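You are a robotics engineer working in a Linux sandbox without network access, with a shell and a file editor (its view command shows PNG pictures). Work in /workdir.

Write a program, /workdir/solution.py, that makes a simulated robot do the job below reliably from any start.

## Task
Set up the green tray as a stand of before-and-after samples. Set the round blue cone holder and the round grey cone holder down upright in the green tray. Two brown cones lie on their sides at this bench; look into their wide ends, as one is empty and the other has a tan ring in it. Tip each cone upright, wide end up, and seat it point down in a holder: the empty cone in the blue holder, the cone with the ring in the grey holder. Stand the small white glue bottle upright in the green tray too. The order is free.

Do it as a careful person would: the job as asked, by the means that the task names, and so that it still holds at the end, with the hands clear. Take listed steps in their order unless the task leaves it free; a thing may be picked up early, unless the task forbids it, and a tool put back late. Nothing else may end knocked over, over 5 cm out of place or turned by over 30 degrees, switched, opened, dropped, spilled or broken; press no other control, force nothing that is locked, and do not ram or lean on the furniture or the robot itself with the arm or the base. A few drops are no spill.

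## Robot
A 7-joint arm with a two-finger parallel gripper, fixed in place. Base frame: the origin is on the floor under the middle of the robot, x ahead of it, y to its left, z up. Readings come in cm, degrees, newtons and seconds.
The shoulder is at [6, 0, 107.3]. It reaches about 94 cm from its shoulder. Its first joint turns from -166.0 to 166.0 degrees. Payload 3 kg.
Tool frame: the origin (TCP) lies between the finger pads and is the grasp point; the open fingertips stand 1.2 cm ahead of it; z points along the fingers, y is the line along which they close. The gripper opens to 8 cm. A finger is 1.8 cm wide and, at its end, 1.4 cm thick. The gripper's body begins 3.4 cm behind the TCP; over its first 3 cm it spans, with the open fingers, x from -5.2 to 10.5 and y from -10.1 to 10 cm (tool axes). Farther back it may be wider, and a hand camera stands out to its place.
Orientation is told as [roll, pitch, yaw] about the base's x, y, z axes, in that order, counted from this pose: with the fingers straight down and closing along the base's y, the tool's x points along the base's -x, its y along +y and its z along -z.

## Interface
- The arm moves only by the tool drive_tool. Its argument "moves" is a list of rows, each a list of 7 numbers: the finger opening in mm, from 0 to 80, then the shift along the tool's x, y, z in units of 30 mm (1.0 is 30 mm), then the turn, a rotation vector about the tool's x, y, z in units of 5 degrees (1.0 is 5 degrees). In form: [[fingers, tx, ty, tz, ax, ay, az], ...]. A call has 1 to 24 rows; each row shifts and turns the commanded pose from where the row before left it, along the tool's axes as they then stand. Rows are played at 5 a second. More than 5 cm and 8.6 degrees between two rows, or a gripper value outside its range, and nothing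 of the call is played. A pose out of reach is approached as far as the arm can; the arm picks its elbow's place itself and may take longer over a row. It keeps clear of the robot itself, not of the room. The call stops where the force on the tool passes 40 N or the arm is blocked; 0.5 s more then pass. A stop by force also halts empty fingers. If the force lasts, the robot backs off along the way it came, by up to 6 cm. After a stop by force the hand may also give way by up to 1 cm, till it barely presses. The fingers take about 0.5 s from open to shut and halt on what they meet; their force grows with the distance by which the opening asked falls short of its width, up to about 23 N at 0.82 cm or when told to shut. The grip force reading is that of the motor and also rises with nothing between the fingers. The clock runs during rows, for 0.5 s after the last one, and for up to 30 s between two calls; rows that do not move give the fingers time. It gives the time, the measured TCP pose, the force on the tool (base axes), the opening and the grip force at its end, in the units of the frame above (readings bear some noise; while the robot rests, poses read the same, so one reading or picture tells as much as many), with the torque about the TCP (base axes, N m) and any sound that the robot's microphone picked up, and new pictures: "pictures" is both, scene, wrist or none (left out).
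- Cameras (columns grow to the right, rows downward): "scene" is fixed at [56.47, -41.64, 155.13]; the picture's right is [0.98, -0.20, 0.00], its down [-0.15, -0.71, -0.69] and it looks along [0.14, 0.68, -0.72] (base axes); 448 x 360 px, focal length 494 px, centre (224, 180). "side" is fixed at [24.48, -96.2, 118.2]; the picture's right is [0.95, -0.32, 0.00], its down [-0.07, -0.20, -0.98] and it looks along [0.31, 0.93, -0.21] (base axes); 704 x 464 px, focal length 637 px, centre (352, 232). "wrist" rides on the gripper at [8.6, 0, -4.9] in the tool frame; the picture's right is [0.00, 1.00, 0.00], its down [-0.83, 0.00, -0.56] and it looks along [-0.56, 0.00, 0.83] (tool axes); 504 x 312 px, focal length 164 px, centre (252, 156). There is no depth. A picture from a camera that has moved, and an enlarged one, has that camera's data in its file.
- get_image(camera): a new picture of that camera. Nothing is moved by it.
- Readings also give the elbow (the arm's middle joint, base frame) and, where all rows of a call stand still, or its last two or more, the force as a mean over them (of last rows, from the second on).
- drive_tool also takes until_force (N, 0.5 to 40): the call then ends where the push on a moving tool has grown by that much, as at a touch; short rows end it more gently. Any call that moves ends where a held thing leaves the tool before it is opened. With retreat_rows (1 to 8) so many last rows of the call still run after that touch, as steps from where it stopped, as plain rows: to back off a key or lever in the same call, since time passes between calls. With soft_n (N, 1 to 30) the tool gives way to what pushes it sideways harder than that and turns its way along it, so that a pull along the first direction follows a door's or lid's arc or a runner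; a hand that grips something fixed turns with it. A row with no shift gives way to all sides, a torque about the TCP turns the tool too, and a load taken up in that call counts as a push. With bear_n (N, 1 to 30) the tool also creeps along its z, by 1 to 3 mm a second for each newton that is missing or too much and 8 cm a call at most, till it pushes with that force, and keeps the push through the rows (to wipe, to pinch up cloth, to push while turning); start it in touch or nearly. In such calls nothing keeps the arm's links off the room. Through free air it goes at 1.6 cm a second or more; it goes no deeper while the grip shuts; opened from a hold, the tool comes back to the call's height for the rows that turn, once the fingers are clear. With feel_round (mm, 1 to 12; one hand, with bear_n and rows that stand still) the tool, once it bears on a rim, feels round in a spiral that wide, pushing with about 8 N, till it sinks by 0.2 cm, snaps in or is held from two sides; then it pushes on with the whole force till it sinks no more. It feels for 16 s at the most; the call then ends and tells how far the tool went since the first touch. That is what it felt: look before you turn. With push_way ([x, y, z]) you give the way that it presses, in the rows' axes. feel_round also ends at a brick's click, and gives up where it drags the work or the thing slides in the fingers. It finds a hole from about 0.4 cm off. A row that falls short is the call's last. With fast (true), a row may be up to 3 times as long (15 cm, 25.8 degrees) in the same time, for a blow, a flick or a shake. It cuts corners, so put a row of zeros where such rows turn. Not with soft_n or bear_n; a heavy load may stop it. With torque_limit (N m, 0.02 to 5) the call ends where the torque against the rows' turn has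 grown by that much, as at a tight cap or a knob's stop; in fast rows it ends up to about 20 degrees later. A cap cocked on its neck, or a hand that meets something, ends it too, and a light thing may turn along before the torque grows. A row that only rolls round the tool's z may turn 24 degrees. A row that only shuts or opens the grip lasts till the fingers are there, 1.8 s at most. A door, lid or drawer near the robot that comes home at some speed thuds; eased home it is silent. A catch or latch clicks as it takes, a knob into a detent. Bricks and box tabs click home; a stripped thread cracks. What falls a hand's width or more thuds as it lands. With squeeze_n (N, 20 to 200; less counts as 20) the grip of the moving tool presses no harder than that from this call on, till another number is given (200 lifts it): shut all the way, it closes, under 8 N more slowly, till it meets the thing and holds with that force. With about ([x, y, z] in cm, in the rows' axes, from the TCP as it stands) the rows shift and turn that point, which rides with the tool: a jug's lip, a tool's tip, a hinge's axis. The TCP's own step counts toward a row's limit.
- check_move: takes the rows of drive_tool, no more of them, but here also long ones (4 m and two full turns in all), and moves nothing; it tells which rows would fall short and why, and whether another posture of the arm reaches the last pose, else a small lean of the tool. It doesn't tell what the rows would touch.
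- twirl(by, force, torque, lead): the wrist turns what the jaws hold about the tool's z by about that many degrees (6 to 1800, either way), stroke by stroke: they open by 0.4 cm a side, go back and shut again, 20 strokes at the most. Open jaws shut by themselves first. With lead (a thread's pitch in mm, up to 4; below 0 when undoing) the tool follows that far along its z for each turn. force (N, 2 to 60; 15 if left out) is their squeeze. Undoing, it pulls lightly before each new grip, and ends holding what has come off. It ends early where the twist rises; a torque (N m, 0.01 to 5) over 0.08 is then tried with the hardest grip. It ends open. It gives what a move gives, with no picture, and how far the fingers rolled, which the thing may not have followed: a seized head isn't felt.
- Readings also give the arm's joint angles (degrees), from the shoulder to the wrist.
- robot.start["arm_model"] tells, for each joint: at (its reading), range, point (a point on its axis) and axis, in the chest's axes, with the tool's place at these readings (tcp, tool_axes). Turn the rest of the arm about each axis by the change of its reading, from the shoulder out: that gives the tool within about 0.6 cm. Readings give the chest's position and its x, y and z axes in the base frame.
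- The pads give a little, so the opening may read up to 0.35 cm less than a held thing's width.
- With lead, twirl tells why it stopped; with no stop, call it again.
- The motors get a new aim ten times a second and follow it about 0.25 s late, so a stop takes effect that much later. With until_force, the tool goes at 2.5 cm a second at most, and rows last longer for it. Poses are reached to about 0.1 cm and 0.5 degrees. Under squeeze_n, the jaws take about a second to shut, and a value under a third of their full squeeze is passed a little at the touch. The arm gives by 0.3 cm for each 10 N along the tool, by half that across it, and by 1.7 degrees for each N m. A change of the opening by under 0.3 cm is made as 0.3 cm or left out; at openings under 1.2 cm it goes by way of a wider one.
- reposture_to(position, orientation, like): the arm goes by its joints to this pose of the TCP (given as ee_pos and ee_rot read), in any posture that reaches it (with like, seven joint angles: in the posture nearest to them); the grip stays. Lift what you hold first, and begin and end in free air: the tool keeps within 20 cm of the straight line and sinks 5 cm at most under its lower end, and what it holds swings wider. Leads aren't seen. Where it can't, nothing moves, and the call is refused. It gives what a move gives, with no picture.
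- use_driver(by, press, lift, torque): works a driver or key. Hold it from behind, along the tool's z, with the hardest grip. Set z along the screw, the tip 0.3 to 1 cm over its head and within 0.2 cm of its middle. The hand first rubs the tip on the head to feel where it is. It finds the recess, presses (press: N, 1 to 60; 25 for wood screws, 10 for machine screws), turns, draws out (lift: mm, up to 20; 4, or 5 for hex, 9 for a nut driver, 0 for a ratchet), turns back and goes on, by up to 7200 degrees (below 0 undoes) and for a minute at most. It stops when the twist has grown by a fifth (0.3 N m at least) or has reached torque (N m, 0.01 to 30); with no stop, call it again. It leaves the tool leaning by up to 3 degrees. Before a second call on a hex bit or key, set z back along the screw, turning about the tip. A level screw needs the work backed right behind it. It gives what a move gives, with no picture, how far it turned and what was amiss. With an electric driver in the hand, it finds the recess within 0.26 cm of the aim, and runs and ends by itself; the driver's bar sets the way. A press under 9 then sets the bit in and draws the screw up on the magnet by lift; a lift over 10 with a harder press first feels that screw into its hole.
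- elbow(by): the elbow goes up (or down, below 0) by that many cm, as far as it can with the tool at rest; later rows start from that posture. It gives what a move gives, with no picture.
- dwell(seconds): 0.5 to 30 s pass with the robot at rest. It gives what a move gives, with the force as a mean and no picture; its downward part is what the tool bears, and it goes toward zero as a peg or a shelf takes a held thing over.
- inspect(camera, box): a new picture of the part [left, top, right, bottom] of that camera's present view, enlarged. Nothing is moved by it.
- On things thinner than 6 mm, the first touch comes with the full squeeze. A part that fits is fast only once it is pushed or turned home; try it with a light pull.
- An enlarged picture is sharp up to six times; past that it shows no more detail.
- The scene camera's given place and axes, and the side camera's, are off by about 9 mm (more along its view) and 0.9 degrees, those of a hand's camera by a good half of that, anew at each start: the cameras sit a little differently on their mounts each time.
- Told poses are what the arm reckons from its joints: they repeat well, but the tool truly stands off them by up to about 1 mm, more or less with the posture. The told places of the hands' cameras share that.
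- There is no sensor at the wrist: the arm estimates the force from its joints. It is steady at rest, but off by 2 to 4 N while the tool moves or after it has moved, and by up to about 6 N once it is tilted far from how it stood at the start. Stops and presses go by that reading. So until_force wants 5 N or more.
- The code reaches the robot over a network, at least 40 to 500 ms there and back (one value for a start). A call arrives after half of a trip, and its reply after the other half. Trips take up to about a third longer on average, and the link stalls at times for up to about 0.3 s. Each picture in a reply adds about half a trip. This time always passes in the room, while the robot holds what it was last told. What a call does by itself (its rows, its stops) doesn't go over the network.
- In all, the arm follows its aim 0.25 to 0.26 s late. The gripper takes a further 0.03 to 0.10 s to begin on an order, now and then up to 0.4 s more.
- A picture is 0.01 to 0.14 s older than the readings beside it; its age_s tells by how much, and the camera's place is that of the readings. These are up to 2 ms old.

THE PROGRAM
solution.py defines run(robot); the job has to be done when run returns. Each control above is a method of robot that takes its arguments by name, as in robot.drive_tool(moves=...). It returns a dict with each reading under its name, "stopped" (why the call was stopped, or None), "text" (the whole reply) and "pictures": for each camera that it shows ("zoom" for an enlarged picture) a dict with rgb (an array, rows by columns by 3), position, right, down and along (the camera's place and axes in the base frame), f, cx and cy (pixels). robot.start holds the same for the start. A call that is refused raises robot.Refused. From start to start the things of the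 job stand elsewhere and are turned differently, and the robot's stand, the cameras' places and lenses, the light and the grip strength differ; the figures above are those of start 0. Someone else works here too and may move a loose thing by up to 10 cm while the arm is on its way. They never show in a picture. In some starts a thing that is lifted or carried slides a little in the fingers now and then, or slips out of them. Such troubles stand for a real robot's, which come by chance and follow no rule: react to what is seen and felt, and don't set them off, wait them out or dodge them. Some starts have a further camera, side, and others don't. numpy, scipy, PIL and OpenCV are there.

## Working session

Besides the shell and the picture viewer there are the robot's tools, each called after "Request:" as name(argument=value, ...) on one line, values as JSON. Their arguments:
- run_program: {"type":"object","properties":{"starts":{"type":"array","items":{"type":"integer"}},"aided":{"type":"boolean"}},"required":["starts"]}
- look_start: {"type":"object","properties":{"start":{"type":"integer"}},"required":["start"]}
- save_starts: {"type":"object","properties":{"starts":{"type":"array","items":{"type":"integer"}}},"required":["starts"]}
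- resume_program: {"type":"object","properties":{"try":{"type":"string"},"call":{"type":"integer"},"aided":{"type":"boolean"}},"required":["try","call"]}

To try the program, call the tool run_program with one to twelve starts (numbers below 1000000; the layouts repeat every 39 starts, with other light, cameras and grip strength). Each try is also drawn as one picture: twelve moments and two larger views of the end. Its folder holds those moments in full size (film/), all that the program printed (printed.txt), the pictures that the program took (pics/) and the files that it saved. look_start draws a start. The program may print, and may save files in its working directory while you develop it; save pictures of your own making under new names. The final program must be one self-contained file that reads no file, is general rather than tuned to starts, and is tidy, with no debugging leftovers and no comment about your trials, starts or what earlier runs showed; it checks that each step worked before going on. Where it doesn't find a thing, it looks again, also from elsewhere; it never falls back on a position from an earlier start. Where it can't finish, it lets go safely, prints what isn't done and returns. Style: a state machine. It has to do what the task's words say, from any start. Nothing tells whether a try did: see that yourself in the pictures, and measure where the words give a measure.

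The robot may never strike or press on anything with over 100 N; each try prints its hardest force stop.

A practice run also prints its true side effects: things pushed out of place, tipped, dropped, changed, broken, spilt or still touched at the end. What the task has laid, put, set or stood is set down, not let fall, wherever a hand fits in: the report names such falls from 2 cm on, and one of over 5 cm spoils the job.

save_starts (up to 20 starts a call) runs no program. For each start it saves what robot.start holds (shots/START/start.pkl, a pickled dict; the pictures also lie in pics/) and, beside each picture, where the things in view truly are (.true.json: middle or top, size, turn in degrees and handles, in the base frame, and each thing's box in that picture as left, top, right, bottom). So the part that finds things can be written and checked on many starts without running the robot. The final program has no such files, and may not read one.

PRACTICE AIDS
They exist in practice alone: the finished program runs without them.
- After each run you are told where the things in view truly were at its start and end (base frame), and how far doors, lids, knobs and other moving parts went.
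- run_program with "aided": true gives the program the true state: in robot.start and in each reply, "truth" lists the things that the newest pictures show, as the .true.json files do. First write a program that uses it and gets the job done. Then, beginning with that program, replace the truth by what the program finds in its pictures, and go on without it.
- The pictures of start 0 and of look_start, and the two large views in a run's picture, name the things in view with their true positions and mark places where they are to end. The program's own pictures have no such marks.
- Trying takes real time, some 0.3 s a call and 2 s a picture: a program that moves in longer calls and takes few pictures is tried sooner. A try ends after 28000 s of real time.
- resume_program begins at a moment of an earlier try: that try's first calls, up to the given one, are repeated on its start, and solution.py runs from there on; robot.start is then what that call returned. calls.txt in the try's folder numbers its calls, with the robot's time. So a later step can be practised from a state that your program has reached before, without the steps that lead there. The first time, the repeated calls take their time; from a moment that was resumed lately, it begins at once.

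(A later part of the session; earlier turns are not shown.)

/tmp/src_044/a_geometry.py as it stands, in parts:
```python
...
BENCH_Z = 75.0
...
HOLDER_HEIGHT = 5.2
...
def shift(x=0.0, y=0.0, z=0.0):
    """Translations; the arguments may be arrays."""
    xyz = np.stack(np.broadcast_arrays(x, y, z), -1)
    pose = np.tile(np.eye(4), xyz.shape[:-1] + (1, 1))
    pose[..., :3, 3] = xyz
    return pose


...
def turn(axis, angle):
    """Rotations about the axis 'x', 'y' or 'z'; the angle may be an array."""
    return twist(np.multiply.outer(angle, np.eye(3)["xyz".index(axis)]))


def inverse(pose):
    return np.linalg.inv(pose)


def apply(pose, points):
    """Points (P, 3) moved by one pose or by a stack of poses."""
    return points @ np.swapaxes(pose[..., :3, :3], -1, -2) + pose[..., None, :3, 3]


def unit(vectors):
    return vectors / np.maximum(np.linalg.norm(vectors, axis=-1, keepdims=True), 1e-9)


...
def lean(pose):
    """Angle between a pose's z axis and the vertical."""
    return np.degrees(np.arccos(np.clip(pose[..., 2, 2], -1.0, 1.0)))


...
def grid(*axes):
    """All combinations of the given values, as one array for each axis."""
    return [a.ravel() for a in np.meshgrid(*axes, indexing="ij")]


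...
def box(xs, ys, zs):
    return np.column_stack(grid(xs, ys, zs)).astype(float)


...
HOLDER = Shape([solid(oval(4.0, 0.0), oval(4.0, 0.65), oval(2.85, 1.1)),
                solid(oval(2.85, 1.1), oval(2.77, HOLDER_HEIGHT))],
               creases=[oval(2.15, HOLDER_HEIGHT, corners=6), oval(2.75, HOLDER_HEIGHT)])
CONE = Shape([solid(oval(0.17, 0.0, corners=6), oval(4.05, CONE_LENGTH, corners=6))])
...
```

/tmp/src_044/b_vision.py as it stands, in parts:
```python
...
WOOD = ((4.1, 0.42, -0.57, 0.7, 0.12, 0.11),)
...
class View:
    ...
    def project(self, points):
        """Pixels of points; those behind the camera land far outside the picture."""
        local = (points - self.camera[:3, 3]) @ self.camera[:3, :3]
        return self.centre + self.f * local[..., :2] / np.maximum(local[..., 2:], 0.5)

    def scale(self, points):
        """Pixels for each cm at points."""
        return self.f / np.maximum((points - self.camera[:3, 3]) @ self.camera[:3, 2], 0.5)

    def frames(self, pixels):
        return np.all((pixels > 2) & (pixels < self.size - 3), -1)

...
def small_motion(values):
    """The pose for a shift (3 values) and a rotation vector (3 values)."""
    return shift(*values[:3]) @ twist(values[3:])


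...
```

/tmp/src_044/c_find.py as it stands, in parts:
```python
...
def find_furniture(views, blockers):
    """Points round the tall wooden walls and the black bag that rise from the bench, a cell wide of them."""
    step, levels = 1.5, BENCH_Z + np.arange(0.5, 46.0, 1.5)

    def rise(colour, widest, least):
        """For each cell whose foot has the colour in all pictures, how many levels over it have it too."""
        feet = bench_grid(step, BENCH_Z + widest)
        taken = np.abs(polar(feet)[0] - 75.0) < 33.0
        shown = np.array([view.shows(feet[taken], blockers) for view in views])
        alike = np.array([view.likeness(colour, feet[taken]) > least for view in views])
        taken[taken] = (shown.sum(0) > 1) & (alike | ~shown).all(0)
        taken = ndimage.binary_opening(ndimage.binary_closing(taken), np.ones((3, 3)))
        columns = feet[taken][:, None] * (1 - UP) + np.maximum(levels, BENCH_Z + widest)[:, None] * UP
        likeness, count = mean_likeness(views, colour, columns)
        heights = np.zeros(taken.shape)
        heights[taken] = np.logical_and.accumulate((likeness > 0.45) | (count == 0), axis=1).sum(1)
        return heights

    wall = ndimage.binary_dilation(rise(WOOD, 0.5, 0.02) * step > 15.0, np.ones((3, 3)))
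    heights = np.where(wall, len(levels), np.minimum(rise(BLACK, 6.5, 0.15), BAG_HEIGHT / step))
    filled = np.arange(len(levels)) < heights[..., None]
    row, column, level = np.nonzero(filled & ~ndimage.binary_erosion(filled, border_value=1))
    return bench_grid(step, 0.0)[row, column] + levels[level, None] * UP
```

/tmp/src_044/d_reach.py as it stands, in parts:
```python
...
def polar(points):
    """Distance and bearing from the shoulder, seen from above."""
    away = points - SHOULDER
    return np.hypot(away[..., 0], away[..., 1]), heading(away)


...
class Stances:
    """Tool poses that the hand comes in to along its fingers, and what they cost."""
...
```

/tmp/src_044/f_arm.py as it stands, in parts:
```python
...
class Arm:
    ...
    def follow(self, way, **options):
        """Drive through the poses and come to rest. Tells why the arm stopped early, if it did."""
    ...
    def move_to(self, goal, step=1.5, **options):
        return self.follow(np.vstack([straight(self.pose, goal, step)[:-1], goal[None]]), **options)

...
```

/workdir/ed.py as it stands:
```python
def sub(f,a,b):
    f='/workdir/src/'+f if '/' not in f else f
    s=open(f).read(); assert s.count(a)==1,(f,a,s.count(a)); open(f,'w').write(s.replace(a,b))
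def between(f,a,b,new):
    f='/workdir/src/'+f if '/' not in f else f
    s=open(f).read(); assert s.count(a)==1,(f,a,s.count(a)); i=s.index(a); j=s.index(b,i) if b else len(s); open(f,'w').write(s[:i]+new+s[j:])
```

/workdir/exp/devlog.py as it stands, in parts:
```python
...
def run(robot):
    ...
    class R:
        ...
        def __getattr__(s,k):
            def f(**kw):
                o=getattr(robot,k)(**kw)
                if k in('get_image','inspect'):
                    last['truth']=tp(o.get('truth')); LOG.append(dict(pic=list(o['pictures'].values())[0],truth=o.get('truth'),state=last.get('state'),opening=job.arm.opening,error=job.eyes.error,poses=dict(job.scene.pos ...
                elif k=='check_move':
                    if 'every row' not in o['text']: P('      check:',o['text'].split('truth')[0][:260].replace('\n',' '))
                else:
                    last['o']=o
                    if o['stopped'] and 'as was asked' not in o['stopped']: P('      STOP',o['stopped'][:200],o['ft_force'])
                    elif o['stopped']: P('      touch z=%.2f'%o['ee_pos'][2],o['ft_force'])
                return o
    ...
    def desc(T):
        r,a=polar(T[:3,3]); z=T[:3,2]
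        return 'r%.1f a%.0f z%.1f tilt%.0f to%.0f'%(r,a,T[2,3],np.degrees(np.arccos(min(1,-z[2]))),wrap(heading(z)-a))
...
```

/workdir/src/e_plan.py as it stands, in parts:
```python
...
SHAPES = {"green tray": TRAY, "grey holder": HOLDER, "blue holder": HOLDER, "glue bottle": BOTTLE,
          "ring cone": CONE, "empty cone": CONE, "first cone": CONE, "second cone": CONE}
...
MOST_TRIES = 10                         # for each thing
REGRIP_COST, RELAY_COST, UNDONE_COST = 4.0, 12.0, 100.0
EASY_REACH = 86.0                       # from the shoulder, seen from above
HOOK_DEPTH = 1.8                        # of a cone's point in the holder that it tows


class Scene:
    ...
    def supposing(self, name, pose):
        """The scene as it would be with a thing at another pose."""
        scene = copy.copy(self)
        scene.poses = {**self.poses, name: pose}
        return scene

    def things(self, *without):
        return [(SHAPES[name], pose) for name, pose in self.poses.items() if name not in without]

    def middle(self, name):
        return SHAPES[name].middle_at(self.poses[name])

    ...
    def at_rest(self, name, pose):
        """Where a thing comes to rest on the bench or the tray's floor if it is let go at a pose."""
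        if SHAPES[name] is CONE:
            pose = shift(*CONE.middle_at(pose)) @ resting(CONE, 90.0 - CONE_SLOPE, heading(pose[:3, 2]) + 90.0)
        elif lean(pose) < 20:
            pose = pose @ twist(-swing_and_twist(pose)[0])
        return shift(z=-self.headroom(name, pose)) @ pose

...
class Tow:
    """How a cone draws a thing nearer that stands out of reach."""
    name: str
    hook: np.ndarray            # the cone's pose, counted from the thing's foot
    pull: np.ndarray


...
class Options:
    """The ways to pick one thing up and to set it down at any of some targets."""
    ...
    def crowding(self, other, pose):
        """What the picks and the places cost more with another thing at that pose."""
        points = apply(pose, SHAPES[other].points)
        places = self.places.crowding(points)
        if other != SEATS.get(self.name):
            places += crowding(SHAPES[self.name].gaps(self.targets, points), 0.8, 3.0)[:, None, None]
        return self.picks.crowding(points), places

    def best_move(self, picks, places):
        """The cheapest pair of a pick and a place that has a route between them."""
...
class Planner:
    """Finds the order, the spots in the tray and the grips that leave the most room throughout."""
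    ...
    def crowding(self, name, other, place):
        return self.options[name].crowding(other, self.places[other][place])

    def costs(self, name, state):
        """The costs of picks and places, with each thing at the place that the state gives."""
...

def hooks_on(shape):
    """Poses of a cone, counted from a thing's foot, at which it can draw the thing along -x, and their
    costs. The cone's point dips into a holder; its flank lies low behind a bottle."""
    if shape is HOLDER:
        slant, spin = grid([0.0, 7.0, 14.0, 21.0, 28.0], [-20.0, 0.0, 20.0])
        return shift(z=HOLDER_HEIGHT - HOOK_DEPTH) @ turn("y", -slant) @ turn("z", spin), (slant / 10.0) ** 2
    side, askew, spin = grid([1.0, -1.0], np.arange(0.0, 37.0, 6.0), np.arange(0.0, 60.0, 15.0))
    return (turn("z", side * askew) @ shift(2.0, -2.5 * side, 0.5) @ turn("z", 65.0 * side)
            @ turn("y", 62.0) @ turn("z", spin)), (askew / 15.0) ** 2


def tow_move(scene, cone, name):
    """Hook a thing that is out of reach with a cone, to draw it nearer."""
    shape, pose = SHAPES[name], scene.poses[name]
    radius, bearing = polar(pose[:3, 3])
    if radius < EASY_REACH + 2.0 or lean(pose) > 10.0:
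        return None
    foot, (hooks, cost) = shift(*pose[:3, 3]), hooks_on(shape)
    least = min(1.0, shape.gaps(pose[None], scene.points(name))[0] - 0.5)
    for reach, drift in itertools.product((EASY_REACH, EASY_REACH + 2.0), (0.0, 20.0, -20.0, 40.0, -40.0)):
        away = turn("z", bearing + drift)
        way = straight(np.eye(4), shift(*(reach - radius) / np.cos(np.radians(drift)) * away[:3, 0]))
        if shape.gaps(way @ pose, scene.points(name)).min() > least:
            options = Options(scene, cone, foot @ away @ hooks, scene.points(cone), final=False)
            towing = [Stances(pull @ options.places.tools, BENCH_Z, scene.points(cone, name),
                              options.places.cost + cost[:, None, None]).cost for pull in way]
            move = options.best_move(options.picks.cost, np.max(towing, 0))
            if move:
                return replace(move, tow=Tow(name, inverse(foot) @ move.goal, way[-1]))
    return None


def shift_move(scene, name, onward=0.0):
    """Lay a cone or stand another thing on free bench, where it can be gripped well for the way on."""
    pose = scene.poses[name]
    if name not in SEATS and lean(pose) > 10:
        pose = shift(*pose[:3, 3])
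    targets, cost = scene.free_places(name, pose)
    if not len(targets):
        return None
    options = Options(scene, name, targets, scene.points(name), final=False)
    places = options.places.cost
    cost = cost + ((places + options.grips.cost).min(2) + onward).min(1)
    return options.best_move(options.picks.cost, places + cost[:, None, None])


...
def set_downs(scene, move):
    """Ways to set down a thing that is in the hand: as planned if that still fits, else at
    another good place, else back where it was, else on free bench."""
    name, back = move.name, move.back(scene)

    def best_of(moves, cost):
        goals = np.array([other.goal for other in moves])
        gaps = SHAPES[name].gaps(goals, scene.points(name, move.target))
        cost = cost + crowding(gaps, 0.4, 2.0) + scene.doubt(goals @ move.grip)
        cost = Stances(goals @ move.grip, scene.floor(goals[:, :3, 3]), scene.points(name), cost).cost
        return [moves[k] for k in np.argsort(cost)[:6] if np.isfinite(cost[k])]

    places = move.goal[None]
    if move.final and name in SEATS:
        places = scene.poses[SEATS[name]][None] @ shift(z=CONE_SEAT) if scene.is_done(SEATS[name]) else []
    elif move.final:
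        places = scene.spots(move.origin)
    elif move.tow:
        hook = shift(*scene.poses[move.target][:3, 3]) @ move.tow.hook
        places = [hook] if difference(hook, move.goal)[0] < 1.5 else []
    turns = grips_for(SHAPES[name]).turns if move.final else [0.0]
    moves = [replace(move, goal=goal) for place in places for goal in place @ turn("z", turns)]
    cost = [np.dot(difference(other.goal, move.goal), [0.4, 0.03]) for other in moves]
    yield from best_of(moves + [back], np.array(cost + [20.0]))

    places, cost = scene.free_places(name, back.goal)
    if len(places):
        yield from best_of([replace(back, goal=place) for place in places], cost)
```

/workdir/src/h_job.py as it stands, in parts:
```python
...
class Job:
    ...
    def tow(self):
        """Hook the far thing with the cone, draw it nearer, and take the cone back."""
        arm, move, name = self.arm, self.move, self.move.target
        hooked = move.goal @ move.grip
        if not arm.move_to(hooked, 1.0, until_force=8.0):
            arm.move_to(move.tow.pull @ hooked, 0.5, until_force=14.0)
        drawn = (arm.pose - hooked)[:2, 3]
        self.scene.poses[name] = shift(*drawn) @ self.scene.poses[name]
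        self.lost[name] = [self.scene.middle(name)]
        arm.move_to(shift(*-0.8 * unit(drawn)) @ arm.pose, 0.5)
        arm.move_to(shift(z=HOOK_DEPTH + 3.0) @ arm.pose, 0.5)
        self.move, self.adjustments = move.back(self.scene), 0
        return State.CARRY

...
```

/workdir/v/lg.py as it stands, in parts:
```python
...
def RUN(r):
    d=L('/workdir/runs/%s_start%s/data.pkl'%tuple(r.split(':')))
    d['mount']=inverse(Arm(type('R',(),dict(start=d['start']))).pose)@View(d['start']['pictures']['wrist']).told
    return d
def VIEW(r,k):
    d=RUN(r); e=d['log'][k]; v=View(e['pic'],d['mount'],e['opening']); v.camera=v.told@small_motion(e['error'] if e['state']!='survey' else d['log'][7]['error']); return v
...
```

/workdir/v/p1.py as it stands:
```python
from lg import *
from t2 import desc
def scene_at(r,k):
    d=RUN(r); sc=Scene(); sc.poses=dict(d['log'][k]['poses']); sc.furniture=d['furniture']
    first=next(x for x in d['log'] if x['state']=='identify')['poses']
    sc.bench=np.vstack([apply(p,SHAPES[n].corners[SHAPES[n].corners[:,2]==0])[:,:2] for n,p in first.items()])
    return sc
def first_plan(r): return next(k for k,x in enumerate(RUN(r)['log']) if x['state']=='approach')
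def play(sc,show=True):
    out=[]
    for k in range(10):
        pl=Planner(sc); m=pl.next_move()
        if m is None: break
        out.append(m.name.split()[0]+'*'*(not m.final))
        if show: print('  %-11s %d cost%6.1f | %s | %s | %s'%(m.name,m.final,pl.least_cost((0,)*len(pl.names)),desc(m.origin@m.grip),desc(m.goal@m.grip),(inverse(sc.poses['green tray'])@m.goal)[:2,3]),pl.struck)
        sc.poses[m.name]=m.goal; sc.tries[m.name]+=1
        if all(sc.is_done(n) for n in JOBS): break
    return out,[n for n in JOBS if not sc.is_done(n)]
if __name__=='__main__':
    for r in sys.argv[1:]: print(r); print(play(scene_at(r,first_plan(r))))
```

```bash
cd /workdir && grep -vE "^      (green|blue|grey|empty|ring|first|second)" runs/046_start31/dev.txt | cut -c1-170 | head -90; echo; grep -E "glue|plan" runs/046_start70/dev.txt | cut -c1-170
```

```text
[('RLIMIT_AS', (-1, -1)), ('RLIMIT_CPU', (-1, -1)), ('RLIMIT_DATA', (-1, -1)), ('RLIMIT_RSS', (-1, -1))]
survey   -> IDENTIFY t=24 cpu=36.5 pic=7 M202/207 [ 0.37  0.31  0.81 -0.33  0.12  0.22] 2006
      glue bottle [99.64  5.6  80.4 ] 
identify -> PLAN     t=68 cpu=1.9 pic=9 M224/234 [ 0.33  0.38  0.87 -0.17  0.18  0.25] 2006
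      glue bottle [99.49  5.68 80.4 ] 
plan     -> APPROACH t=68 cpu=2.9 pic=9 M224/234 empty cone final=0 | r66.4 a2 z79.4 tilt39 to87 | r89.7 a7 z81.0 tilt40 to2
approach -> GRASP    t=74 cpu=0.2 pic=10 M224/234  op 8.00 q [ -21   40   10   93   36   62 -172]
grasp    -> CARRY    t=83 cpu=0.1 pic=11 M224/234 op 6.97
carry    -> CARRY    t=98 cpu=0.4 pic=12 M224/234  op 6.97 q [ 19  81 -24  42  42  22  54]
      track glue bottle HIDDEN 
carry    -> TOW      t=99 cpu=0.1 pic=13 M224/234  op 6.97 q [ 19  81 -24  42  42  22  54]
tow      -> CARRY    t=110 cpu=0.0 pic=13 M224/234 r82.5 a3 z85.6 tilt40 to6 op 6.97
carry    -> CARRY    t=121 cpu=0.4 pic=14 M224/234  op 6.91 q [ -28   48   26   95   26   49 -167]
      slid 0.79 3.8
carry    -> PLACE    t=122 cpu=0.1 pic=15 M224/234  op 6.91 q [ -26   49   24   92   23   54 -166]
      touch z=79.55 [-2.8, 3.0, 3.2]
place    -> PLAN     t=127 cpu=0.1 pic=16 M224/234  op 8.00 q [ -30   44   23   88   22   65 -166]
plan     -> SEARCH   t=127 cpu=0.0 pic=16 M224/234 empty cone final=0 | r66.4 a2 z79.4 tilt39 to88 | r66.6 a2 z79.5 tilt38 to93
      find glue bottle True 
search   -> PLAN     t=138 cpu=4.4 pic=18 M224/234 [ 0.33  0.38  0.87 -0.17  0.18  0.25] 2006
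      glue bottle [94.54 -1.04 80.4 ] 
plan     -> APPROACH t=138 cpu=2.6 pic=18 M224/234 empty cone final=0 | r66.6 a2 z79.4 tilt34 to78 | r89.2 a4 z80.7 tilt50 to-27
approach -> GRASP    t=148 cpu=0.2 pic=19 M224/234  op 8.00 q [ -1  34 -11 100  50  59   0]
grasp    -> CARRY    t=157 cpu=0.1 pic=20 M224/234 op 6.97
carry    -> PLACE    t=158 cpu=0.2 pic=21 M224/234  op 6.97 q [  2  42  -6 100  56  48   1]
      touch z=79.42 [0.0, 2.4, 3.6]
place    -> PLAN     t=164 cpu=0.1 pic=22 M224/234  op 7.97 q [ -2  32 -10 103  50  55   2]
plan     -> APPROACH t=164 cpu=2.7 pic=22 M224/234 empty cone final=0 | r66.5 a2 z79.4 tilt34 to75 | r89.2 a4 z80.7 tilt50 to-27
approach -> GRASP    t=164 cpu=0.1 pic=23 M224/234  op 7.97 q [ -2  32 -10 103  50  55   2]
grasp    -> CARRY    t=176 cpu=0.1 pic=24 M224/234 op 6.97
carry    -> PLACE    t=177 cpu=0.2 pic=25 M224/234  op 6.97 q [  1  42  -5 100  55  47   1]
      touch z=79.45 [-1.1, 3.3, 3.0]
place    -> PLAN     t=182 cpu=0.1 pic=26 M224/234  op 7.97 q [ -3  32  -8 103  50  54   2]
plan     -> APPROACH t=182 cpu=2.2 pic=26 M224/234 empty cone final=0 | r66.6 a2 z79.4 tilt34 to75 | r89.2 a4 z80.7 tilt50 to-27
approach -> GRASP    t=193 cpu=0.2 pic=27 M224/234  op 7.97 q [ -39   37   33  105   22   44 -162]
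grasp    -> CARRY    t=202 cpu=0.1 pic=28 M224/234 op 6.97
carry    -> PLACE    t=203 cpu=0.1 pic=29 M224/234  op 6.97 q [ -32   47   31  101   20   37 -162]
      touch z=79.40 [0.6, 4.0, 3.8]
place    -> PLAN     t=208 cpu=0.1 pic=30 M224/234  op 7.97 q [ -39   38   33  103   20   46 -163]
plan     -> APPROACH t=208 cpu=2.4 pic=30 M224/234 empty cone final=0 | r66.7 a2 z79.4 tilt34 to78 | r89.2 a4 z80.7 tilt50 to-27
approach -> GRASP    t=219 cpu=0.2 pic=31 M224/234  op 7.97 q [ -4  34  -7 100  48  57   2]
grasp    -> CARRY    t=228 cpu=0.1 pic=32 M224/234 op 6.97
carry    -> PLACE    t=230 cpu=0.1 pic=33 M224/234  op 6.97 q [ -1  42  -3 100  54  47   1]
      touch z=79.41 [-0.5, 3.5, 1.7]
place    -> PLAN     t=235 cpu=0.1 pic=34 M224/234  op 7.97 q [ -5  33  -6 102  48  55   3]
plan     -> APPROACH t=235 cpu=2.4 pic=34 M224/234 empty cone final=0 | r66.7 a2 z79.4 tilt34 to76 | r89.2 a4 z80.7 tilt50 to-27
approach -> GRASP    t=246 cpu=0.2 pic=35 M224/234  op 7.97 q [ -41   38   36  105   20   44 -161]
grasp    -> CARRY    t=255 cpu=0.1 pic=36 M224/234 op 6.97
carry    -> PLACE    t=256 cpu=0.1 pic=37 M224/234  op 6.97 q [ -33   48   33  101   17   37 -161]
      touch z=79.41 [-0.3, 2.1, 3.2]
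place    -> PLAN     t=261 cpu=0.1 pic=38 M224/234  op 7.97 q [ -41   39   35  103   18   46 -162]
plan     -> APPROACH t=261 cpu=2.6 pic=38 M224/234 empty cone final=0 | r66.8 a2 z79.4 tilt34 to78 | r89.2 a4 z80.7 tilt50 to-27
approach -> GRASP    t=272 cpu=0.2 pic=39 M224/234  op 7.97 q [ -5  34  -6 100  46  57   2]
grasp    -> CARRY    t=282 cpu=0.1 pic=40 M224/234 op 6.97
carry    -> PLACE    t=283 cpu=0.1 pic=41 M224/234  op 6.97 q [-2 42 -2 99 52 47  2]
      touch z=79.50 [-1.5, 3.1, 1.4]
place    -> PLAN     t=288 cpu=0.1 pic=42 M224/234  op 7.97 q [ -5  33  -5 102  48  55   3]
plan     -> APPROACH t=288 cpu=2.5 pic=42 M224/234 empty cone final=0 | r66.8 a2 z79.4 tilt34 to72 | r89.2 a4 z80.7 tilt50 to-27
approach -> GRASP    t=299 cpu=0.2 pic=43 M224/234  op 7.97 q [ -43   38   38  107   19   40 -158]
grasp    -> CARRY    t=308 cpu=0.1 pic=44 M224/234 op 6.97
      slid 0.27 1.1
carry    -> PLACE    t=310 cpu=0.1 pic=45 M224/234  op 6.97 q [ -34   48   34  103   17   33 -158]
      touch z=79.49 [-0.4, 2.8, 1.1]
place    -> PLAN     t=315 cpu=0.1 pic=46 M224/234  op 7.97 q [ -43   39   38  106   18   42 -160]
plan     -> APPROACH t=315 cpu=2.3 pic=46 M224/234 empty cone final=0 | r67.0 a3 z79.4 tilt34 to74 | r89.2 a4 z80.7 tilt50 to-27
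approach -> GRASP    t=326 cpu=0.2 pic=47 M224/234  op 7.97 q [ -5  33  -5 103  48  54   4]
grasp    -> CARRY    t=335 cpu=0.1 pic=48 M224/234 op 6.97
carry    -> PLACE    t=336 cpu=0.2 pic=49 M224/234  op 6.97 q [ -2  41  -1 101  54  43   5]
      touch z=79.41 [-0.1, 3.4, 2.5]
place    -> PLAN     t=342 cpu=0.1 pic=50 M224/234  op 7.97 q [ -5  31  -4 106  50  50   6]
plan     -> APPROACH t=342 cpu=2.6 pic=50 M224/234 empty cone final=0 | r66.9 a3 z79.4 tilt34 to70 | r89.2 a4 z80.7 tilt50 to-27
approach -> GRASP    t=353 cpu=0.2 pic=51 M224/234  op 7.97 q [ -45   38   40  109   18   38 -156]
grasp    -> CARRY    t=362 cpu=0.1 pic=52 M224/234 op 6.97
carry    -> PLACE    t=363 cpu=0.1 pic=53 M224/234  op 6.97 q [ -36   49   37  104   14   31 -154]
      touch z=79.40 [-0.4, 3.4, 2.1]
place    -> PLAN     t=368 cpu=0.1 pic=54 M224/234  op 7.97 q [ -45   39   41  107   16   40 -156]
plan     -> APPROACH t=368 cpu=2.2 pic=54 M224/234 ring cone final=0 | r58.9 a41 z79.8 tilt34 to137 | r89.2 a4 z80.7 tilt50 to-27
approach -> GRASP    t=376 cpu=0.2 pic=55 M224/234  op 7.97 q [ 21  46  14  76   9  87 -24]
grasp    -> CARRY    t=385 cpu=0.1 pic=56 M224/234 op 6.97
carry    -> PLACE    t=386 cpu=0.1 pic=57 M224/234  op 6.97 q [ 23  44  14  93  11  72 -26]
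      touch z=79.82 [-0.9, 1.3, -0.2]
place    -> PLAN     t=391 cpu=0.1 pic=58 M224/234  op 8.00 q [ 22  46  13  76   9  87 -25]
plan     -> APPROACH t=391 cpu=2.5 pic=58 M224/234 ring cone final=0 | r58.9 a41 z79.8 tilt34 to138 | r89.2 a4 z80.7 tilt50 to-27
approach -> GRASP    t=403 cpu=0.2 pic=59 M224/234  op 8.00 q [   1   57   46   75  -15   88 -192]
grasp    -> CARRY    t=411 cpu=0.1 pic=60 M224/234 op 6.97
carry    -> PLACE    t=413 cpu=0.1 pic=61 M224/234  op 6.97 q [  -1   56   46   91  -17   75 -190]
      touch z=79.84 [0.4, -0.3, 1.4]
place    -> PLAN     t=418 cpu=0.2 pic=62 M224/234  op 7.97 q [   2   57   46   73  -16   90 -193]
plan     -> APPROACH t=418 cpu=2.1 pic=62 M224/234 ring cone final=0 | r59.1 a41 z79.8 tilt34 to141 | r89.2 a4 z80.7 tilt50 to-27
approach -> GRASP    t=428 cpu=0.2 pic=63 M224/234  op 7.97 q [ 22  48  14  73   7  89 -26]

      glue bottle [99.3   5.71 80.4 ] 
      glue bottle [99.21  5.76 80.4 ] 
plan     -> APPROACH t=75 cpu=5.4 pic=9 M226/233 grey holder final=1 | r59.1 a16 z78.7 tilt0 to118 | r55.3 a30 z79.1 tilt0 to60
plan     -> APPROACH t=111 cpu=3.9 pic=14 M226/233 ring cone final=1 | r58.9 a41 z79.8 tilt39 to148 | r56.0 a29 z85.9 tilt40 to121
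plan     -> APPROACH t=146 cpu=4.0 pic=19 M226/233 blue holder final=0 | r89.9 a23 z79.9 tilt42 to5 | r76.4 a15 z79.9 tilt42 to13
plan     -> APPROACH t=181 cpu=3.2 pic=24 M226/233 blue holder final=1 | r76.8 a15 z78.7 tilt0 to-99 | r70.4 a38 z79.1 tilt0 to0
plan     -> APPROACH t=214 cpu=1.9 pic=29 M226/233 empty cone final=1 | r66.2 a2 z79.4 tilt39 to87 | r69.1 a38 z85.9 tilt40 to7
plan     -> REVIEW   t=250 cpu=0.8 pic=34 M226/233 
      track glue bottle HIDDEN 
      glue bottle [99.21  5.76 80.4 ] 
plan     -> SEARCH   t=266 cpu=0.0 pic=36 M226/233 
      find glue bottle True 
      glue bottle [99.31  5.67 80.4 ] 
plan     -> LEAVE    t=280 cpu=1.1 pic=41 M226/233 
```

```bash
cd /workdir && export OMP_NUM_THREADS=1 OPENBLAS_NUM_THREADS=1 && cat > /tmp/e4.py <<'EOF'
from ed import *
between('e_plan.py', '''def hooks_on(shape):''', '''def shift_move(''', '''def hooks_on(shape):
    """Poses of a cone, counted from a thing's foot, at which it can draw the thing along -x, and their
    costs. The cone's point dips into a holder; its flank lies low behind a bottle."""
    if shape is HOLDER:
        slant, spin = grid([0.0, 7.0, 14.0, 21.0, 28.0], [-20.0, 0.0, 20.0])
        return shift(z=HOLDER_HEIGHT - HOOK_DEPTH) @ turn("y", -slant) @ turn("z", spin), (slant / 10.0) ** 2
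    side, slant, spin = grid([1.0, -1.0], [66.0, 60.0], np.arange(0.0, 60.0, 15.0))
    return shift(2.0, -2.5 * side, 0.5) @ turn("z", 65.0 * side) @ turn("y", slant) @ turn("z", spin), 0.0 * spin


def curved_pull(foot, reach, askew):
    """Poses of a hook's frame from a thing's foot in to about a reach. It begins turned askew, and
    comes square to the shoulder on the way."""
    radius, bearing = polar(foot)
    turns = np.linspace(askew, 0.0, 9)
    steps = (reach - radius) / 8 * turn("z", bearing + turns / 2)[:, :3, 0]
    return shift(*(foot + np.cumsum(steps, 0) - steps).T) @ turn("z", bearing + turns)


def tow_move(scene, cone, name):
    """Hook a thing that is out of reach with a cone, to draw it nearer."""
    shape, pose, points = SHAPES[name], scene.poses[name], scene.points(cone, name)
    if polar(pose[:3, 3])[0] < EASY_REACH + 2.0 or lean(pose) > 10.0 or scene.tries[cone] >= MOST_TRIES / 2:
        return None
    hooks, cost = hooks_on(shape)
    for reach, askew, side in itertools.product(TOWED_TO, (0.0, 30.0, 55.0, 68.0, 78.0), (1.0, -1.0)):
        way = curved_pull(pose[:3, 3], reach, side * askew)
        gaps = shape.gaps(way @ inverse(way[0]) @ pose, scene.points(name))
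        if gaps.min() < min(1.0, gaps[0] - 0.5):
            continue
        options = Options(scene, cone, way[0] @ hooks, scene.points(cone), final=False)
        places = options.places.cost + cost[:, None, None]
        for cones in way[::2, None] @ hooks:
            clear = crowding(CONE.gaps(cones, points), 0.6, 1.0)[:, None, None]
            places += Stances(cones[:, None, None] @ options.grips.poses, BENCH_Z, points, clear).cost / 5
        move = options.best_move(options.picks.cost, places)
        if move:
            return replace(move, tow=Tow(name, shift(*-pose[:3, 3]) @ way @ inverse(way[0]) @ move.goal))
    return None


''')
sub('e_plan.py','''    hook: np.ndarray            # the cone's pose, counted from the thing's foot
    pull: np.ndarray
''','''    way: np.ndarray             # the cone's poses, counted from where the thing's foot is at first
''')
sub('e_plan.py','@ move.tow.hook','@ move.tow.way[0]')
sub('e_plan.py','''EASY_REACH = 86.0                       # from the shoulder, seen from above
''','''EASY_REACH = 86.0                       # from the shoulder, seen from above
TOWED_TO = (83.0, 85.0, 87.0)
''')
between('h_job.py','''        if not arm.move_to(hooked, 1.0, until_force=8.0):''','''        arm.move_to(shift(z=HOOK_DEPTH + 3.0)''','''        if not arm.move_to(hooked, 1.0, until_force=8.0):
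            arm.follow(move.goal @ inverse(move.tow.way[0]) @ move.tow.way @ move.grip, until_force=14.0)
        self.scene.poses[name] = self.scene.at_rest(name, arm.pose @ inverse(hooked) @ self.scene.poses[name])
        self.lost[name] = [self.scene.middle(name)]
        arm.move_to(shift(*0.8 * unit((hooked - arm.pose)[:2, 3])) @ arm.pose, 0.5)
''')
sub('c_find.py','wall = ndimage.binary_dilation(rise(WOOD, 0.5, 0.02) * step > 15.0, np.ones((3, 3)))','wall = ndimage.binary_dilation(rise(WOOD, 0.5, 0.02) * step > 15.0)')
sub('/workdir/exp/devlog.py','move=job.move and dict(vars(job.move))','move=job.move and {**vars(job.move),"tow":None}')
EOF
PYTHONPATH=. python /tmp/e4.py; bash mk.sh; cat v/lg.py; cat > v/k3.py <<'EOF'
from p1 import *
import time
for r in sys.argv[1:]:
    sc=scene_at(r,first_plan(r)); d=RUN(r)
    k=max(i for i,x in enumerate(d['log']) if x['state']=='survey')
    vs=[VIEW(r,i) for i in range(k+1)]
    for v in vs: v.camera=v.told@small_motion(d['log'][k+1]['error'])
    sc.furniture=find_furniture(vs,sc.things())
    pose=sc.poses['glue bottle']; print(r,'wall',KDTree(sc.furniture).query(pose[:3,3]+[0,0,2])[0])
    for cone in ('empty cone','ring cone'):
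        t=time.time(); m=tow_move(sc,cone,'glue bottle'); print(cone,m and (desc(m.origin@m.grip),desc(m.goal@m.grip),desc(shift(*pose[:3,3])@m.tow.way[-1]@m.grip)),time.time()-t)
        if m:
            end=shift(*pose[:3,3])@m.tow.way[-1]@inverse(m.goal)@pose; print(polar(end[:3,3]),KDTree(sc.furniture).query(end[:3,3]+[0,0,2])[0],Planner(sc.supposing('glue bottle',end)).options['glue bottle'].picks.cost.min())
EOF
cd v; python k3.py 037:31 046:70
```

```text
import sys; sys.path.insert(0,'/workdir')
from data import *
from functools import lru_cache
@lru_cache(4)
def RUN(r):
    d=L('/workdir/runs/%s_start%s/data.pkl'%tuple(r.split(':')))
    d['mount']=inverse(Arm(type('R',(),dict(start=d['start']))).pose)@View(d['start']['pictures']['wrist']).told
    return d
def VIEW(r,k):
    d=RUN(r); e=d['log'][k]; v=View(e['pic'],d['mount'],e['opening']); v.camera=v.told@small_motion(e['error'] if e['state']!='survey' else d['log'][7]['error']); return v
def TRUE(r,k): return {NAMES[n]:p for n,(sh,p) in true_poses([t for t in RUN(r)['log'][k]['truth'] if t.get('centre',t.get('top',[0,0,0]))[2]>74]).items()}
def edges_im(v,shape,pose,others=(),k=3,half=70,span=0.25):
    e=Edges(v,shape,pose,span,others); im=cv2.resize(v.rgb[:,:,::-1],None,fx=k,fy=k,interpolation=cv2.INTER_CUBIC)
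    im=(255*(im/255.)**0.7).astype(np.uint8)
    P=v.project(apply(pose,e.points)); m=dot(P-e.pixels,e.normals) if len(P) else []
    for p,c,mm in zip(P,e.clear,m): cv2.circle(im,tuple(np.round((p+0.5)*k-0.5).astype(int)),2,(0,255,0) if c and abs(mm)<max(1,0.1*e.scale) else (0,0,255) if c else (255,0,0),-1)
    c=(v.project(apply(pose,shape.middle[None])[0])*k).astype(int); h=half*k
    im=cv2.copyMakeBorder(im,h,h,h,h,0); c=np.clip(c,0,v.size*k)
    return im[c[1]:c[1]+2*h,c[0]:c[0]+2*h]
def fk(m,q):
    T=np.eye(4); pts=[]
    for a,p,ax,x in zip(m['at'],m['point'],m['axis'],q):
        p=np.array(p)+[0,0,107.3]; pts.append(apply(T,p[None])[0]); T=T@shift(*p)@twist(np.array(ax)*(x-a))@shift(*-p)
    E=shift(*(np.array(m['tcp'])+[0,0,107.3])); E[:3,:3]=np.array(m['tool_axes']).T
    return T@E,np.array(pts)
037:31 wall 2.5777329576548182
empty cone ('r66.3 tilt 29 to  52 st 0.7 q7 -180', 'r89.5 tilt 52 to  36 st 5.2 q7   38', 'r88.5 tilt 52 to -40 st 2.2 q7 -169') 1.9453213214874268
(np.float64(84.05450408780136), np.float64(0.7916874621669495)) 6.112191204497007 2.5610708161142783
ring cone ('r58.8 tilt 29 to 113 st 2.4 q7 -203', 'r89.5 tilt 52 to  36 st 5.2 q7   38', 'r88.5 tilt 52 to -40 st 2.2 q7 -169') 1.0524463653564453
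(np.float64(84.05450408780136), np.float64(0.7916874621669495)) 6.112191204497007 2.5610708161142783
046:70 wall 1.9286819310101717
empty cone None 2.377185821533203
ring cone None 2.3311522006988525
```

```bash
cd /workdir && export OMP_NUM_THREADS=1 OPENBLAS_NUM_THREADS=1 && cat > v/k4.py <<'EOF'
from p1 import *
r='046:70'; d=RUN(r); sc=scene_at(r,first_plan(r)); o=np.array([99.4,5.8,75.0]); ims=[]
ks=[i for i in range(len(d['log'])) if VIEW(r,i).frames(VIEW(r,i).project(o[None]))[0]]
ks=sorted(ks,key=lambda i:-VIEW(r,i).scale(o))[:2]
for k in ks:
    v=VIEW(r,k); s=3; im=cv2.resize(v.rgb[:,:,::-1],None,fx=s,fy=s,interpolation=cv2.INTER_CUBIC); im=(255*(im/255.)**0.6).astype(np.uint8)
    for x,c in ((2,(255,0,0)),(3,(0,255,0)),(4,(0,0,255)),(5,(0,255,255))):
        for p in v.project(apply(shift(*o)@turn('z',-45.),box([x],np.arange(-12,13,2.),[0]))): cv2.circle(im,tuple(((p+.5)*s).astype(int)),2,c,-1)
    c=(v.project(o[None])[0]*s).astype(int); h=250; im=cv2.copyMakeBorder(im,h,h,h,h,0); ims.append(im[c[1]:c[1]+2*h,c[0]:c[0]+2*h])
cv2.imwrite('a.png',np.hstack(ims))
EOF
cd v; python k4.py
```

```text
(no output)
```

View /workdir/v/a.png

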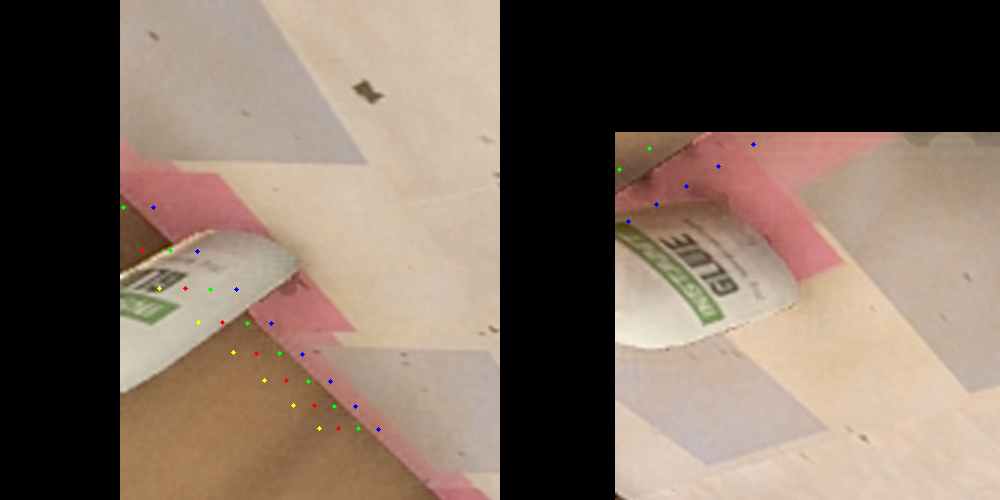

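```bash
cd /workdir && rm -rf /tmp/src_rake && cp -r src /tmp/src_rake && cp /tmp/src_044/*.py src/ && diff -r src /tmp/src_044 && bash mk.sh final && wc -l solution.py && cat src/b_vision.py
```

```text
1883 solution.py


# ---------------------------------------------------------------- pictures

# A colour has one or more shades: log brightness, log red over green and log blue over green,
# and then the spreads of these.
GREEN = ((3.8, -0.5, -0.41, 0.9, 0.19, 0.17),)
BLUE = ((3.9, -0.2, 0.27, 0.6, 0.17, 0.14),         # on the bench
        (3.5, -0.46, 0.32, 0.55, 0.17, 0.15))       # and in the tray's shade
GREY = ((4.05, 0.0, -0.11, 0.5, 0.12, 0.12), (3.55, -0.14, -0.11, 0.45, 0.14, 0.13))
WHITE = ((4.9, 0.08, -0.13, 0.55, 0.14, 0.13), (4.55, -0.06, -0.09, 0.45, 0.13, 0.12))
WOOD = ((4.1, 0.42, -0.57, 0.7, 0.12, 0.11),)
BLACK = ((2.7, -0.03, -0.05, 0.65, 0.2, 0.22),)
BROWN = ((3.5, 0.34, -0.2, 0.6, 0.19, 0.2),         # a cone's outside,
         (2.5, 0.45, -0.24, 0.6, 0.27, 0.22),       # its inside
         (3.9, 0.25, -0.36, 0.45, 0.12, 0.1))       # and the ring
BARE_BENCH = np.array([4.87, 0.145, -0.11])     # in the light that these colours hold for
BORDER_COLOURS = {TRAY: GREEN, CONE: BROWN}     # these tell a thing's outline from its inner edges
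TINT_GAIN = 2.5                                 # edges in tint are far less noisy than in brightness


@cache
def hand_in_view(opening):
    return Shape(HAND_BODY.parts[:1] + fingers(opening))


class View:
    """A picture and its camera. A hand camera's picture also knows where the hand is."""

    def __init__(self, picture, mount=None, opening=FULL_OPENING):
        self.rgb = picture["rgb"]
        self.size = np.array(self.rgb.shape[1::-1])
        self.f = picture["f"]
        self.centre = np.array([picture["cx"], picture["cy"]]) - 0.5
        self.told = shift(*picture["position"])
        axes = np.column_stack([picture[name] for name in ("right", "down", "along")])
        self.told[:3, :3] = Rotation.from_matrix(axes).as_matrix()
        self.camera = self.told
        self.tool = None if mount is None else self.told @ inverse(mount)
        self.blockers = [] if mount is None else [(hand_in_view(round(opening, 1)), self.tool)]
        smooth = cv2.GaussianBlur(np.sqrt(self.rgb.astype(np.float32) + 8.0), (0, 0), 0.8)
        grey = smooth.mean(-1, keepdims=True)
        self.contrast = grey + TINT_GAIN * (smooth - grey)
        self.grain = 0.03 + np.median(np.linalg.norm(np.diff(self.contrast, axis=1), axis=-1))
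        red, green, blue = np.moveaxis(np.log(np.maximum(smooth ** 2 - 6.0, 1.0)), -1, 0)
        self.colours = np.dstack([(red + green + blue) / 3, red - green, blue - green])
        self.memory = {}

    def project(self, points):
        """Pixels of points; those behind the camera land far outside the picture."""
        local = (points - self.camera[:3, 3]) @ self.camera[:3, :3]
        return self.centre + self.f * local[..., :2] / np.maximum(local[..., 2:], 0.5)

    def scale(self, points):
        """Pixels for each cm at points."""
        return self.f / np.maximum((points - self.camera[:3, 3]) @ self.camera[:3, 2], 0.5)

    def frames(self, pixels):
        return np.all((pixels > 2) & (pixels < self.size - 3), -1)

    def cells(self, pixels):
        """Rows and columns of the nearest pixels."""
        column, row = np.moveaxis(np.clip(pixels + 0.5, 0, self.size - 1).astype(int), -1, 0)
        return row, column

    def shows(self, points, blockers=()):
        """Whether points are in the picture and not behind the hand or the blockers."""
        shown = self.frames(self.project(points))
        for shape, pose in [*self.blockers, *blockers]:
            shown[shown] = ~shape.hides(pose, self.camera[:3, 3], points[shown])
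        return shown

    def colours_at(self, points, blockers=()):
        """The colours of those points that show."""
        return self.colours[self.cells(self.project(points[self.shows(points, blockers)]))]

    def take_off(self, cast):
        self.colours = self.colours - np.float32(cast)
        self.memory.clear()

    @remembered
    def colour_map(self, colour):
        """How near each pixel comes to a colour, from 0 to 1."""
        offs = [(self.colours - shade[:3]) / shade[3:] for shade in np.float32(colour)]
        return np.exp(-np.min([dot(off, off) for off in offs], 0) ** 2 / 16)

    def likeness(self, colour, points):
        return self.colour_map(colour)[self.cells(self.project(points))]

    @remembered
    def edge_map(self, slack):
        """How clear an edge lies within some pixels, from 0 to 255, for each of eight directions across it."""
        gx = cv2.Sobel(self.contrast, -1, 1, 0, scale=0.125)
        gy = cv2.Sobel(self.contrast, -1, 0, 1, scale=0.125)
        strength = np.sqrt(dot(gx, gx) + dot(gy, gy)) + 1e-6
        clarity = 255 * strength ** 2 / (strength ** 2 + (2.5 * self.grain) ** 2)
        maps = []
        for angle in np.arange(8) * np.pi / 8:
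            across = np.linalg.norm(gx * np.cos(angle) + gy * np.sin(angle), axis=-1) / strength
            maps.append(cv2.dilate((clarity * across ** 8).astype(np.uint8), np.ones((2 * slack + 1,) * 2)))
        return np.array(maps)


def mean_likeness(views, colour, points, blockers=None):
    """The likeness over the views that show each point, and the number of those views."""
    shown = np.array([view.frames(view.project(points)) if blockers is None else view.shows(points, blockers)
                      for view in views])
    likeness = np.array([view.likeness(colour, points) for view in views])
    return (likeness * shown).sum(0) / np.maximum(shown.sum(0), 1), shown.sum(0)


# ---------------------------------------------------------------- fitting shapes to pictures

QUARTER_TURN = np.array([[0.0, -1.0], [1.0, 0.0]])


def loop_samples(corners, pixels, spacing):
    """Evenly spaced points along a closed loop, with their outward normals in the picture."""
    sides = np.roll(pixels, -1, 0) - pixels
    ends = np.concatenate([[0.0], np.cumsum(np.linalg.norm(sides, axis=1))])
    count = int(np.clip(ends[-1] / spacing, 6, 240))
    where = np.interp((np.arange(count) + 0.5) * ends[-1] / count, ends, np.arange(len(ends)))
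    side = np.minimum(where.astype(int), len(sides) - 1)
    points = corners[side] + (where - side)[:, None] * (np.roll(corners, -1, 0) - corners)[side]
    return points, unit(sides[side] @ QUARTER_TURN)


def outline(view, shape, pose, spacing=4.0):
    """Points of a shape (in its own frame) that show as edges, and their normals in the picture."""
    hulls = []
    for part in shape.parts:
        pixels = view.project(apply(pose, part)).astype(np.float32)
        order = cv2.convexHull(pixels, returnPoints=False).ravel()
        hulls.append((part[order], pixels[order]))
    found = []
    for corners, pixels in hulls:
        points, normals = loop_samples(corners, pixels, spacing)
        outer = np.ones(len(points), bool)
        beside = view.project(apply(pose, points)) + normals
        for _, other in hulls:
            if other is not pixels:
                outward = (np.roll(other, -1, 0) - other) @ QUARTER_TURN
                outer &= np.any(beside @ outward.T > dot(other, outward), axis=1)
        found.append((points[outer], normals[outer]))
    for loop in shape.creases:
        if unit(view.camera[:3, 3] - apply(pose, loop).mean(0)) @ pose[:3, 2] > 0.25:
            found.append(loop_samples(loop, view.project(apply(pose, loop)), spacing))
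    return tuple(np.vstack(column) for column in zip(*found))


class Edges:
    """The outline of a shape in a picture, and the sharpest edge within a span across it."""

    def __init__(self, view, shape, pose, span, blockers=()):
        points, normals = outline(view, shape, pose)
        shown = view.shows(apply(pose, points), blockers)
        self.view, self.points, self.normals, self.share = view, points[shown], normals[shown], shown.mean()
        self.pixels = view.project(apply(pose, self.points))
        self.clear = np.zeros(len(self.points), bool)
        if shown.any():
            self.scale = view.scale(apply(pose, self.points).mean(0))
            self.snap(int(np.clip(span * self.scale, 3, 24)), BORDER_COLOURS.get(shape))

    def snap(self, half, colour):
        steps = np.arange(-half - 2, half + 3)
        across = self.pixels[:, None] + steps[:, None] * self.normals[:, None]
        tangents = (self.normals @ QUARTER_TURN)[:, None]
        profile = sum(cv2.remap(self.view.contrast, (across + k * tangents).astype(np.float32), None,
                                cv2.INTER_LINEAR) for k in (-1.5, 0.0, 1.5)) / 3
        slope = np.linalg.norm(profile[:, 2:] - profile[:, :-2], axis=-1) / 2
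        left, middle, right = slope[:, :-2], slope[:, 1:-1], slope[:, 2:]
        peak = (middle >= left) & (middle >= right) & self.view.frames(across[:, 2:-2])
        merit = peak * np.sqrt(middle) * np.exp(-0.8 * (steps[2:-2] / half) ** 2)
        if colour:
            likeness = self.view.colour_map(colour)[self.view.cells(across)]
            merit *= 0.2 + np.maximum(likeness[:, :-4] - likeness[:, 4:], 0.0)
        best = np.arange(len(merit)), merit.argmax(1)
        left, middle, right = left[best], middle[best], right[best]
        fraction = np.clip(0.5 * (right - left) / np.maximum(2 * middle - left - right, 1e-6), -0.5, 0.5)
        self.pixels = self.pixels + (steps[2:-2][best[1]] + fraction)[:, None] * self.normals
        self.clear = peak[best] & (middle > 1.5 * self.view.grain)

    def misses(self, pose):
        """How many pixels the outline at a pose lies off the clear edges."""
        return dot(self.view.project(apply(pose, self.points)) - self.pixels, self.normals)[self.clear]

    def hits(self, pose):
        return np.sum(np.abs(self.misses(pose)) < max(1.0, 0.1 * self.scale)) if self.clear.any() else 0


def small_motion(values):
    """The pose for a shift (3 values) and a rotation vector (3 values)."""
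    return shift(*values[:3]) @ twist(values[3:])


# How freely a fitted thing may shift and turn, along and about the axes of its pivot.
ON_BENCH = np.array([3.0, 3.0, 0.0, 0.0, 0.0, 30.0])
IN_FINGERS = {CONE: np.array([1.0, 0.1, 1.0, 2.0, 15.0, 2.0]),
              HOLDER: np.array([1.0, 0.1, 1.0, 0.0, 0.0, 0.0]),
              BOTTLE: np.array([1.0, 0.1, 1.0, 0.0, 2.0, 0.0])}
IN_PLACE = np.array([0.15, 0.15, 0.0, 0.0, 0.0, 2.0])
IN_SEAT = np.array([0.3, 0.3, 0.1, 1.0, 1.0, 15.0])
ASKEW = {"freedom": np.array([1.5, 1.5, 1.0, 12.0, 12.0, 20.0]), "spans": (1.5, 1.0, 0.5, 0.25)}
CAMERA_PLAY = np.array([0.5, 0.5, 1.0, 0.6, 0.6, 0.6])


def best_values(misses, values, tolerance):
    """Values near zero that make the misses small. Misses well over the tolerance count little."""
    def residuals(values):
        off = misses(values) / tolerance
        return np.concatenate([tolerance * np.sign(off) * np.sqrt(np.log1p(off ** 2)), 2.0 * values])

    return least_squares(residuals, values, max_nfev=8).x


@dataclass
class Fit:
    pose: np.ndarray
    support: float          # share of the shown outline that lies on an edge
    share: float            # how much of the outline the best picture shows
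    count: int              # of the outline's points that show, in all pictures


def refine(shape, pose, views, blockers=(), freedom=ON_BENCH, pivot=None, spans=(0.8, 0.5, 0.25)):
    """Move a shape, as far as its freedom about the pivot allows, till it fits the pictures."""
    if pivot is None:
        pivot = shift(*shape.middle_at(pose))
    start, axes = inverse(pivot) @ pose, np.diag(freedom)[freedom > 0]
    amounts = np.zeros(len(axes))

    def moved(values):
        return pivot @ small_motion(values @ axes) @ start

    def misses(values):
        there = moved(values)
        return np.concatenate([e.misses(there) for e in edges])

    for span in spans:
        edges = [Edges(view, shape, moved(amounts), span, blockers) for view in views]
        amounts = best_values(misses, amounts, max(0.7, 3 * span))
    pose, count = moved(amounts), sum(len(e.points) for e in edges)
    return Fit(pose, sum(e.hits(pose) for e in edges) / max(count, 1), max(e.share for e in edges), count)


def calibrate(views, things, error, spans):
    """Fit the hand camera's offset on its mount and the things' places to several pictures at once."""
    values = np.concatenate([error / CAMERA_PLAY, np.zeros(3 * len(things))])

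    def placed(values):
        offset = small_motion(values[:6] * CAMERA_PLAY)
        for view in views:
            view.camera = view.told @ offset
        return [(shape, shift(x, y) @ shift(*pose[:3, 3]) @ turn("z", 10 * spin) @ shift(*-pose[:3, 3]) @ pose)
                for (shape, pose), (x, y, spin) in zip(things, values[6:].reshape(-1, 3))]

    def misses(values):
        now = placed(values)
        return np.concatenate([e.misses(now[k][1]) for k, e in edges])

    for span in spans:
        now = placed(values)
        edges = [(k, Edges(view, *thing, span, now[:k] + now[k + 1:]))
                 for k, thing in enumerate(now) for view in views]
        values = best_values(misses, values, max(0.6, 2 * span))
    return values[:6] * CAMERA_PLAY, [pose for _, pose in placed(values)]
```

```bash
cd /workdir && python - <<'EOF'
import ast,re,collections
src=open('solution.py').read(); t=ast.parse(src)
words=collections.Counter(re.findall(r'[A-Za-z_]\w*',src))
defs=set()
for n in ast.walk(t):
    if isinstance(n,(ast.FunctionDef,ast.ClassDef)): defs.add(n.name)
    elif isinstance(n,ast.Name) and isinstance(n.ctx,ast.Store): defs.add(n.id)
    elif isinstance(n,ast.Attribute) and isinstance(n.ctx,ast.Store): defs.add(n.attr)
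    elif isinstance(n,ast.alias): defs.add((n.asname or n.name).split('.')[0])
    elif isinstance(n,ast.arg): defs.add(n.arg)
print('defined once, never used:',[d for d in defs if words[d]==1])
for f in ast.walk(t):
    if isinstance(f,ast.FunctionDef):
        st={n.id for n in ast.walk(f) if isinstance(n,ast.Name) and isinstance(n.ctx,ast.Store)}|{a.arg for a in f.args.args}
        ld={n.id for n in ast.walk(f) if isinstance(n,ast.Name) and isinstance(n.ctx,ast.Load)}
        u=st-ld-{'_','self'}
        if u: print(f.name,u)
print(max(map(len,src.split('\n'))))
EOF
grep -nE "open\(|pickle|truth|aided|/workdir|sleep|TODO|trial|start [0-9]|layout" solution.py; md5sum solution.py; cp solution.py /tmp/final_a.py
```

```text
defined once, never used: ['survey', 'grasp', 'approach', 'carry', 'identify', 'review']
114
e2fa91ecb2c07529fecceedba845e733  solution.py
```

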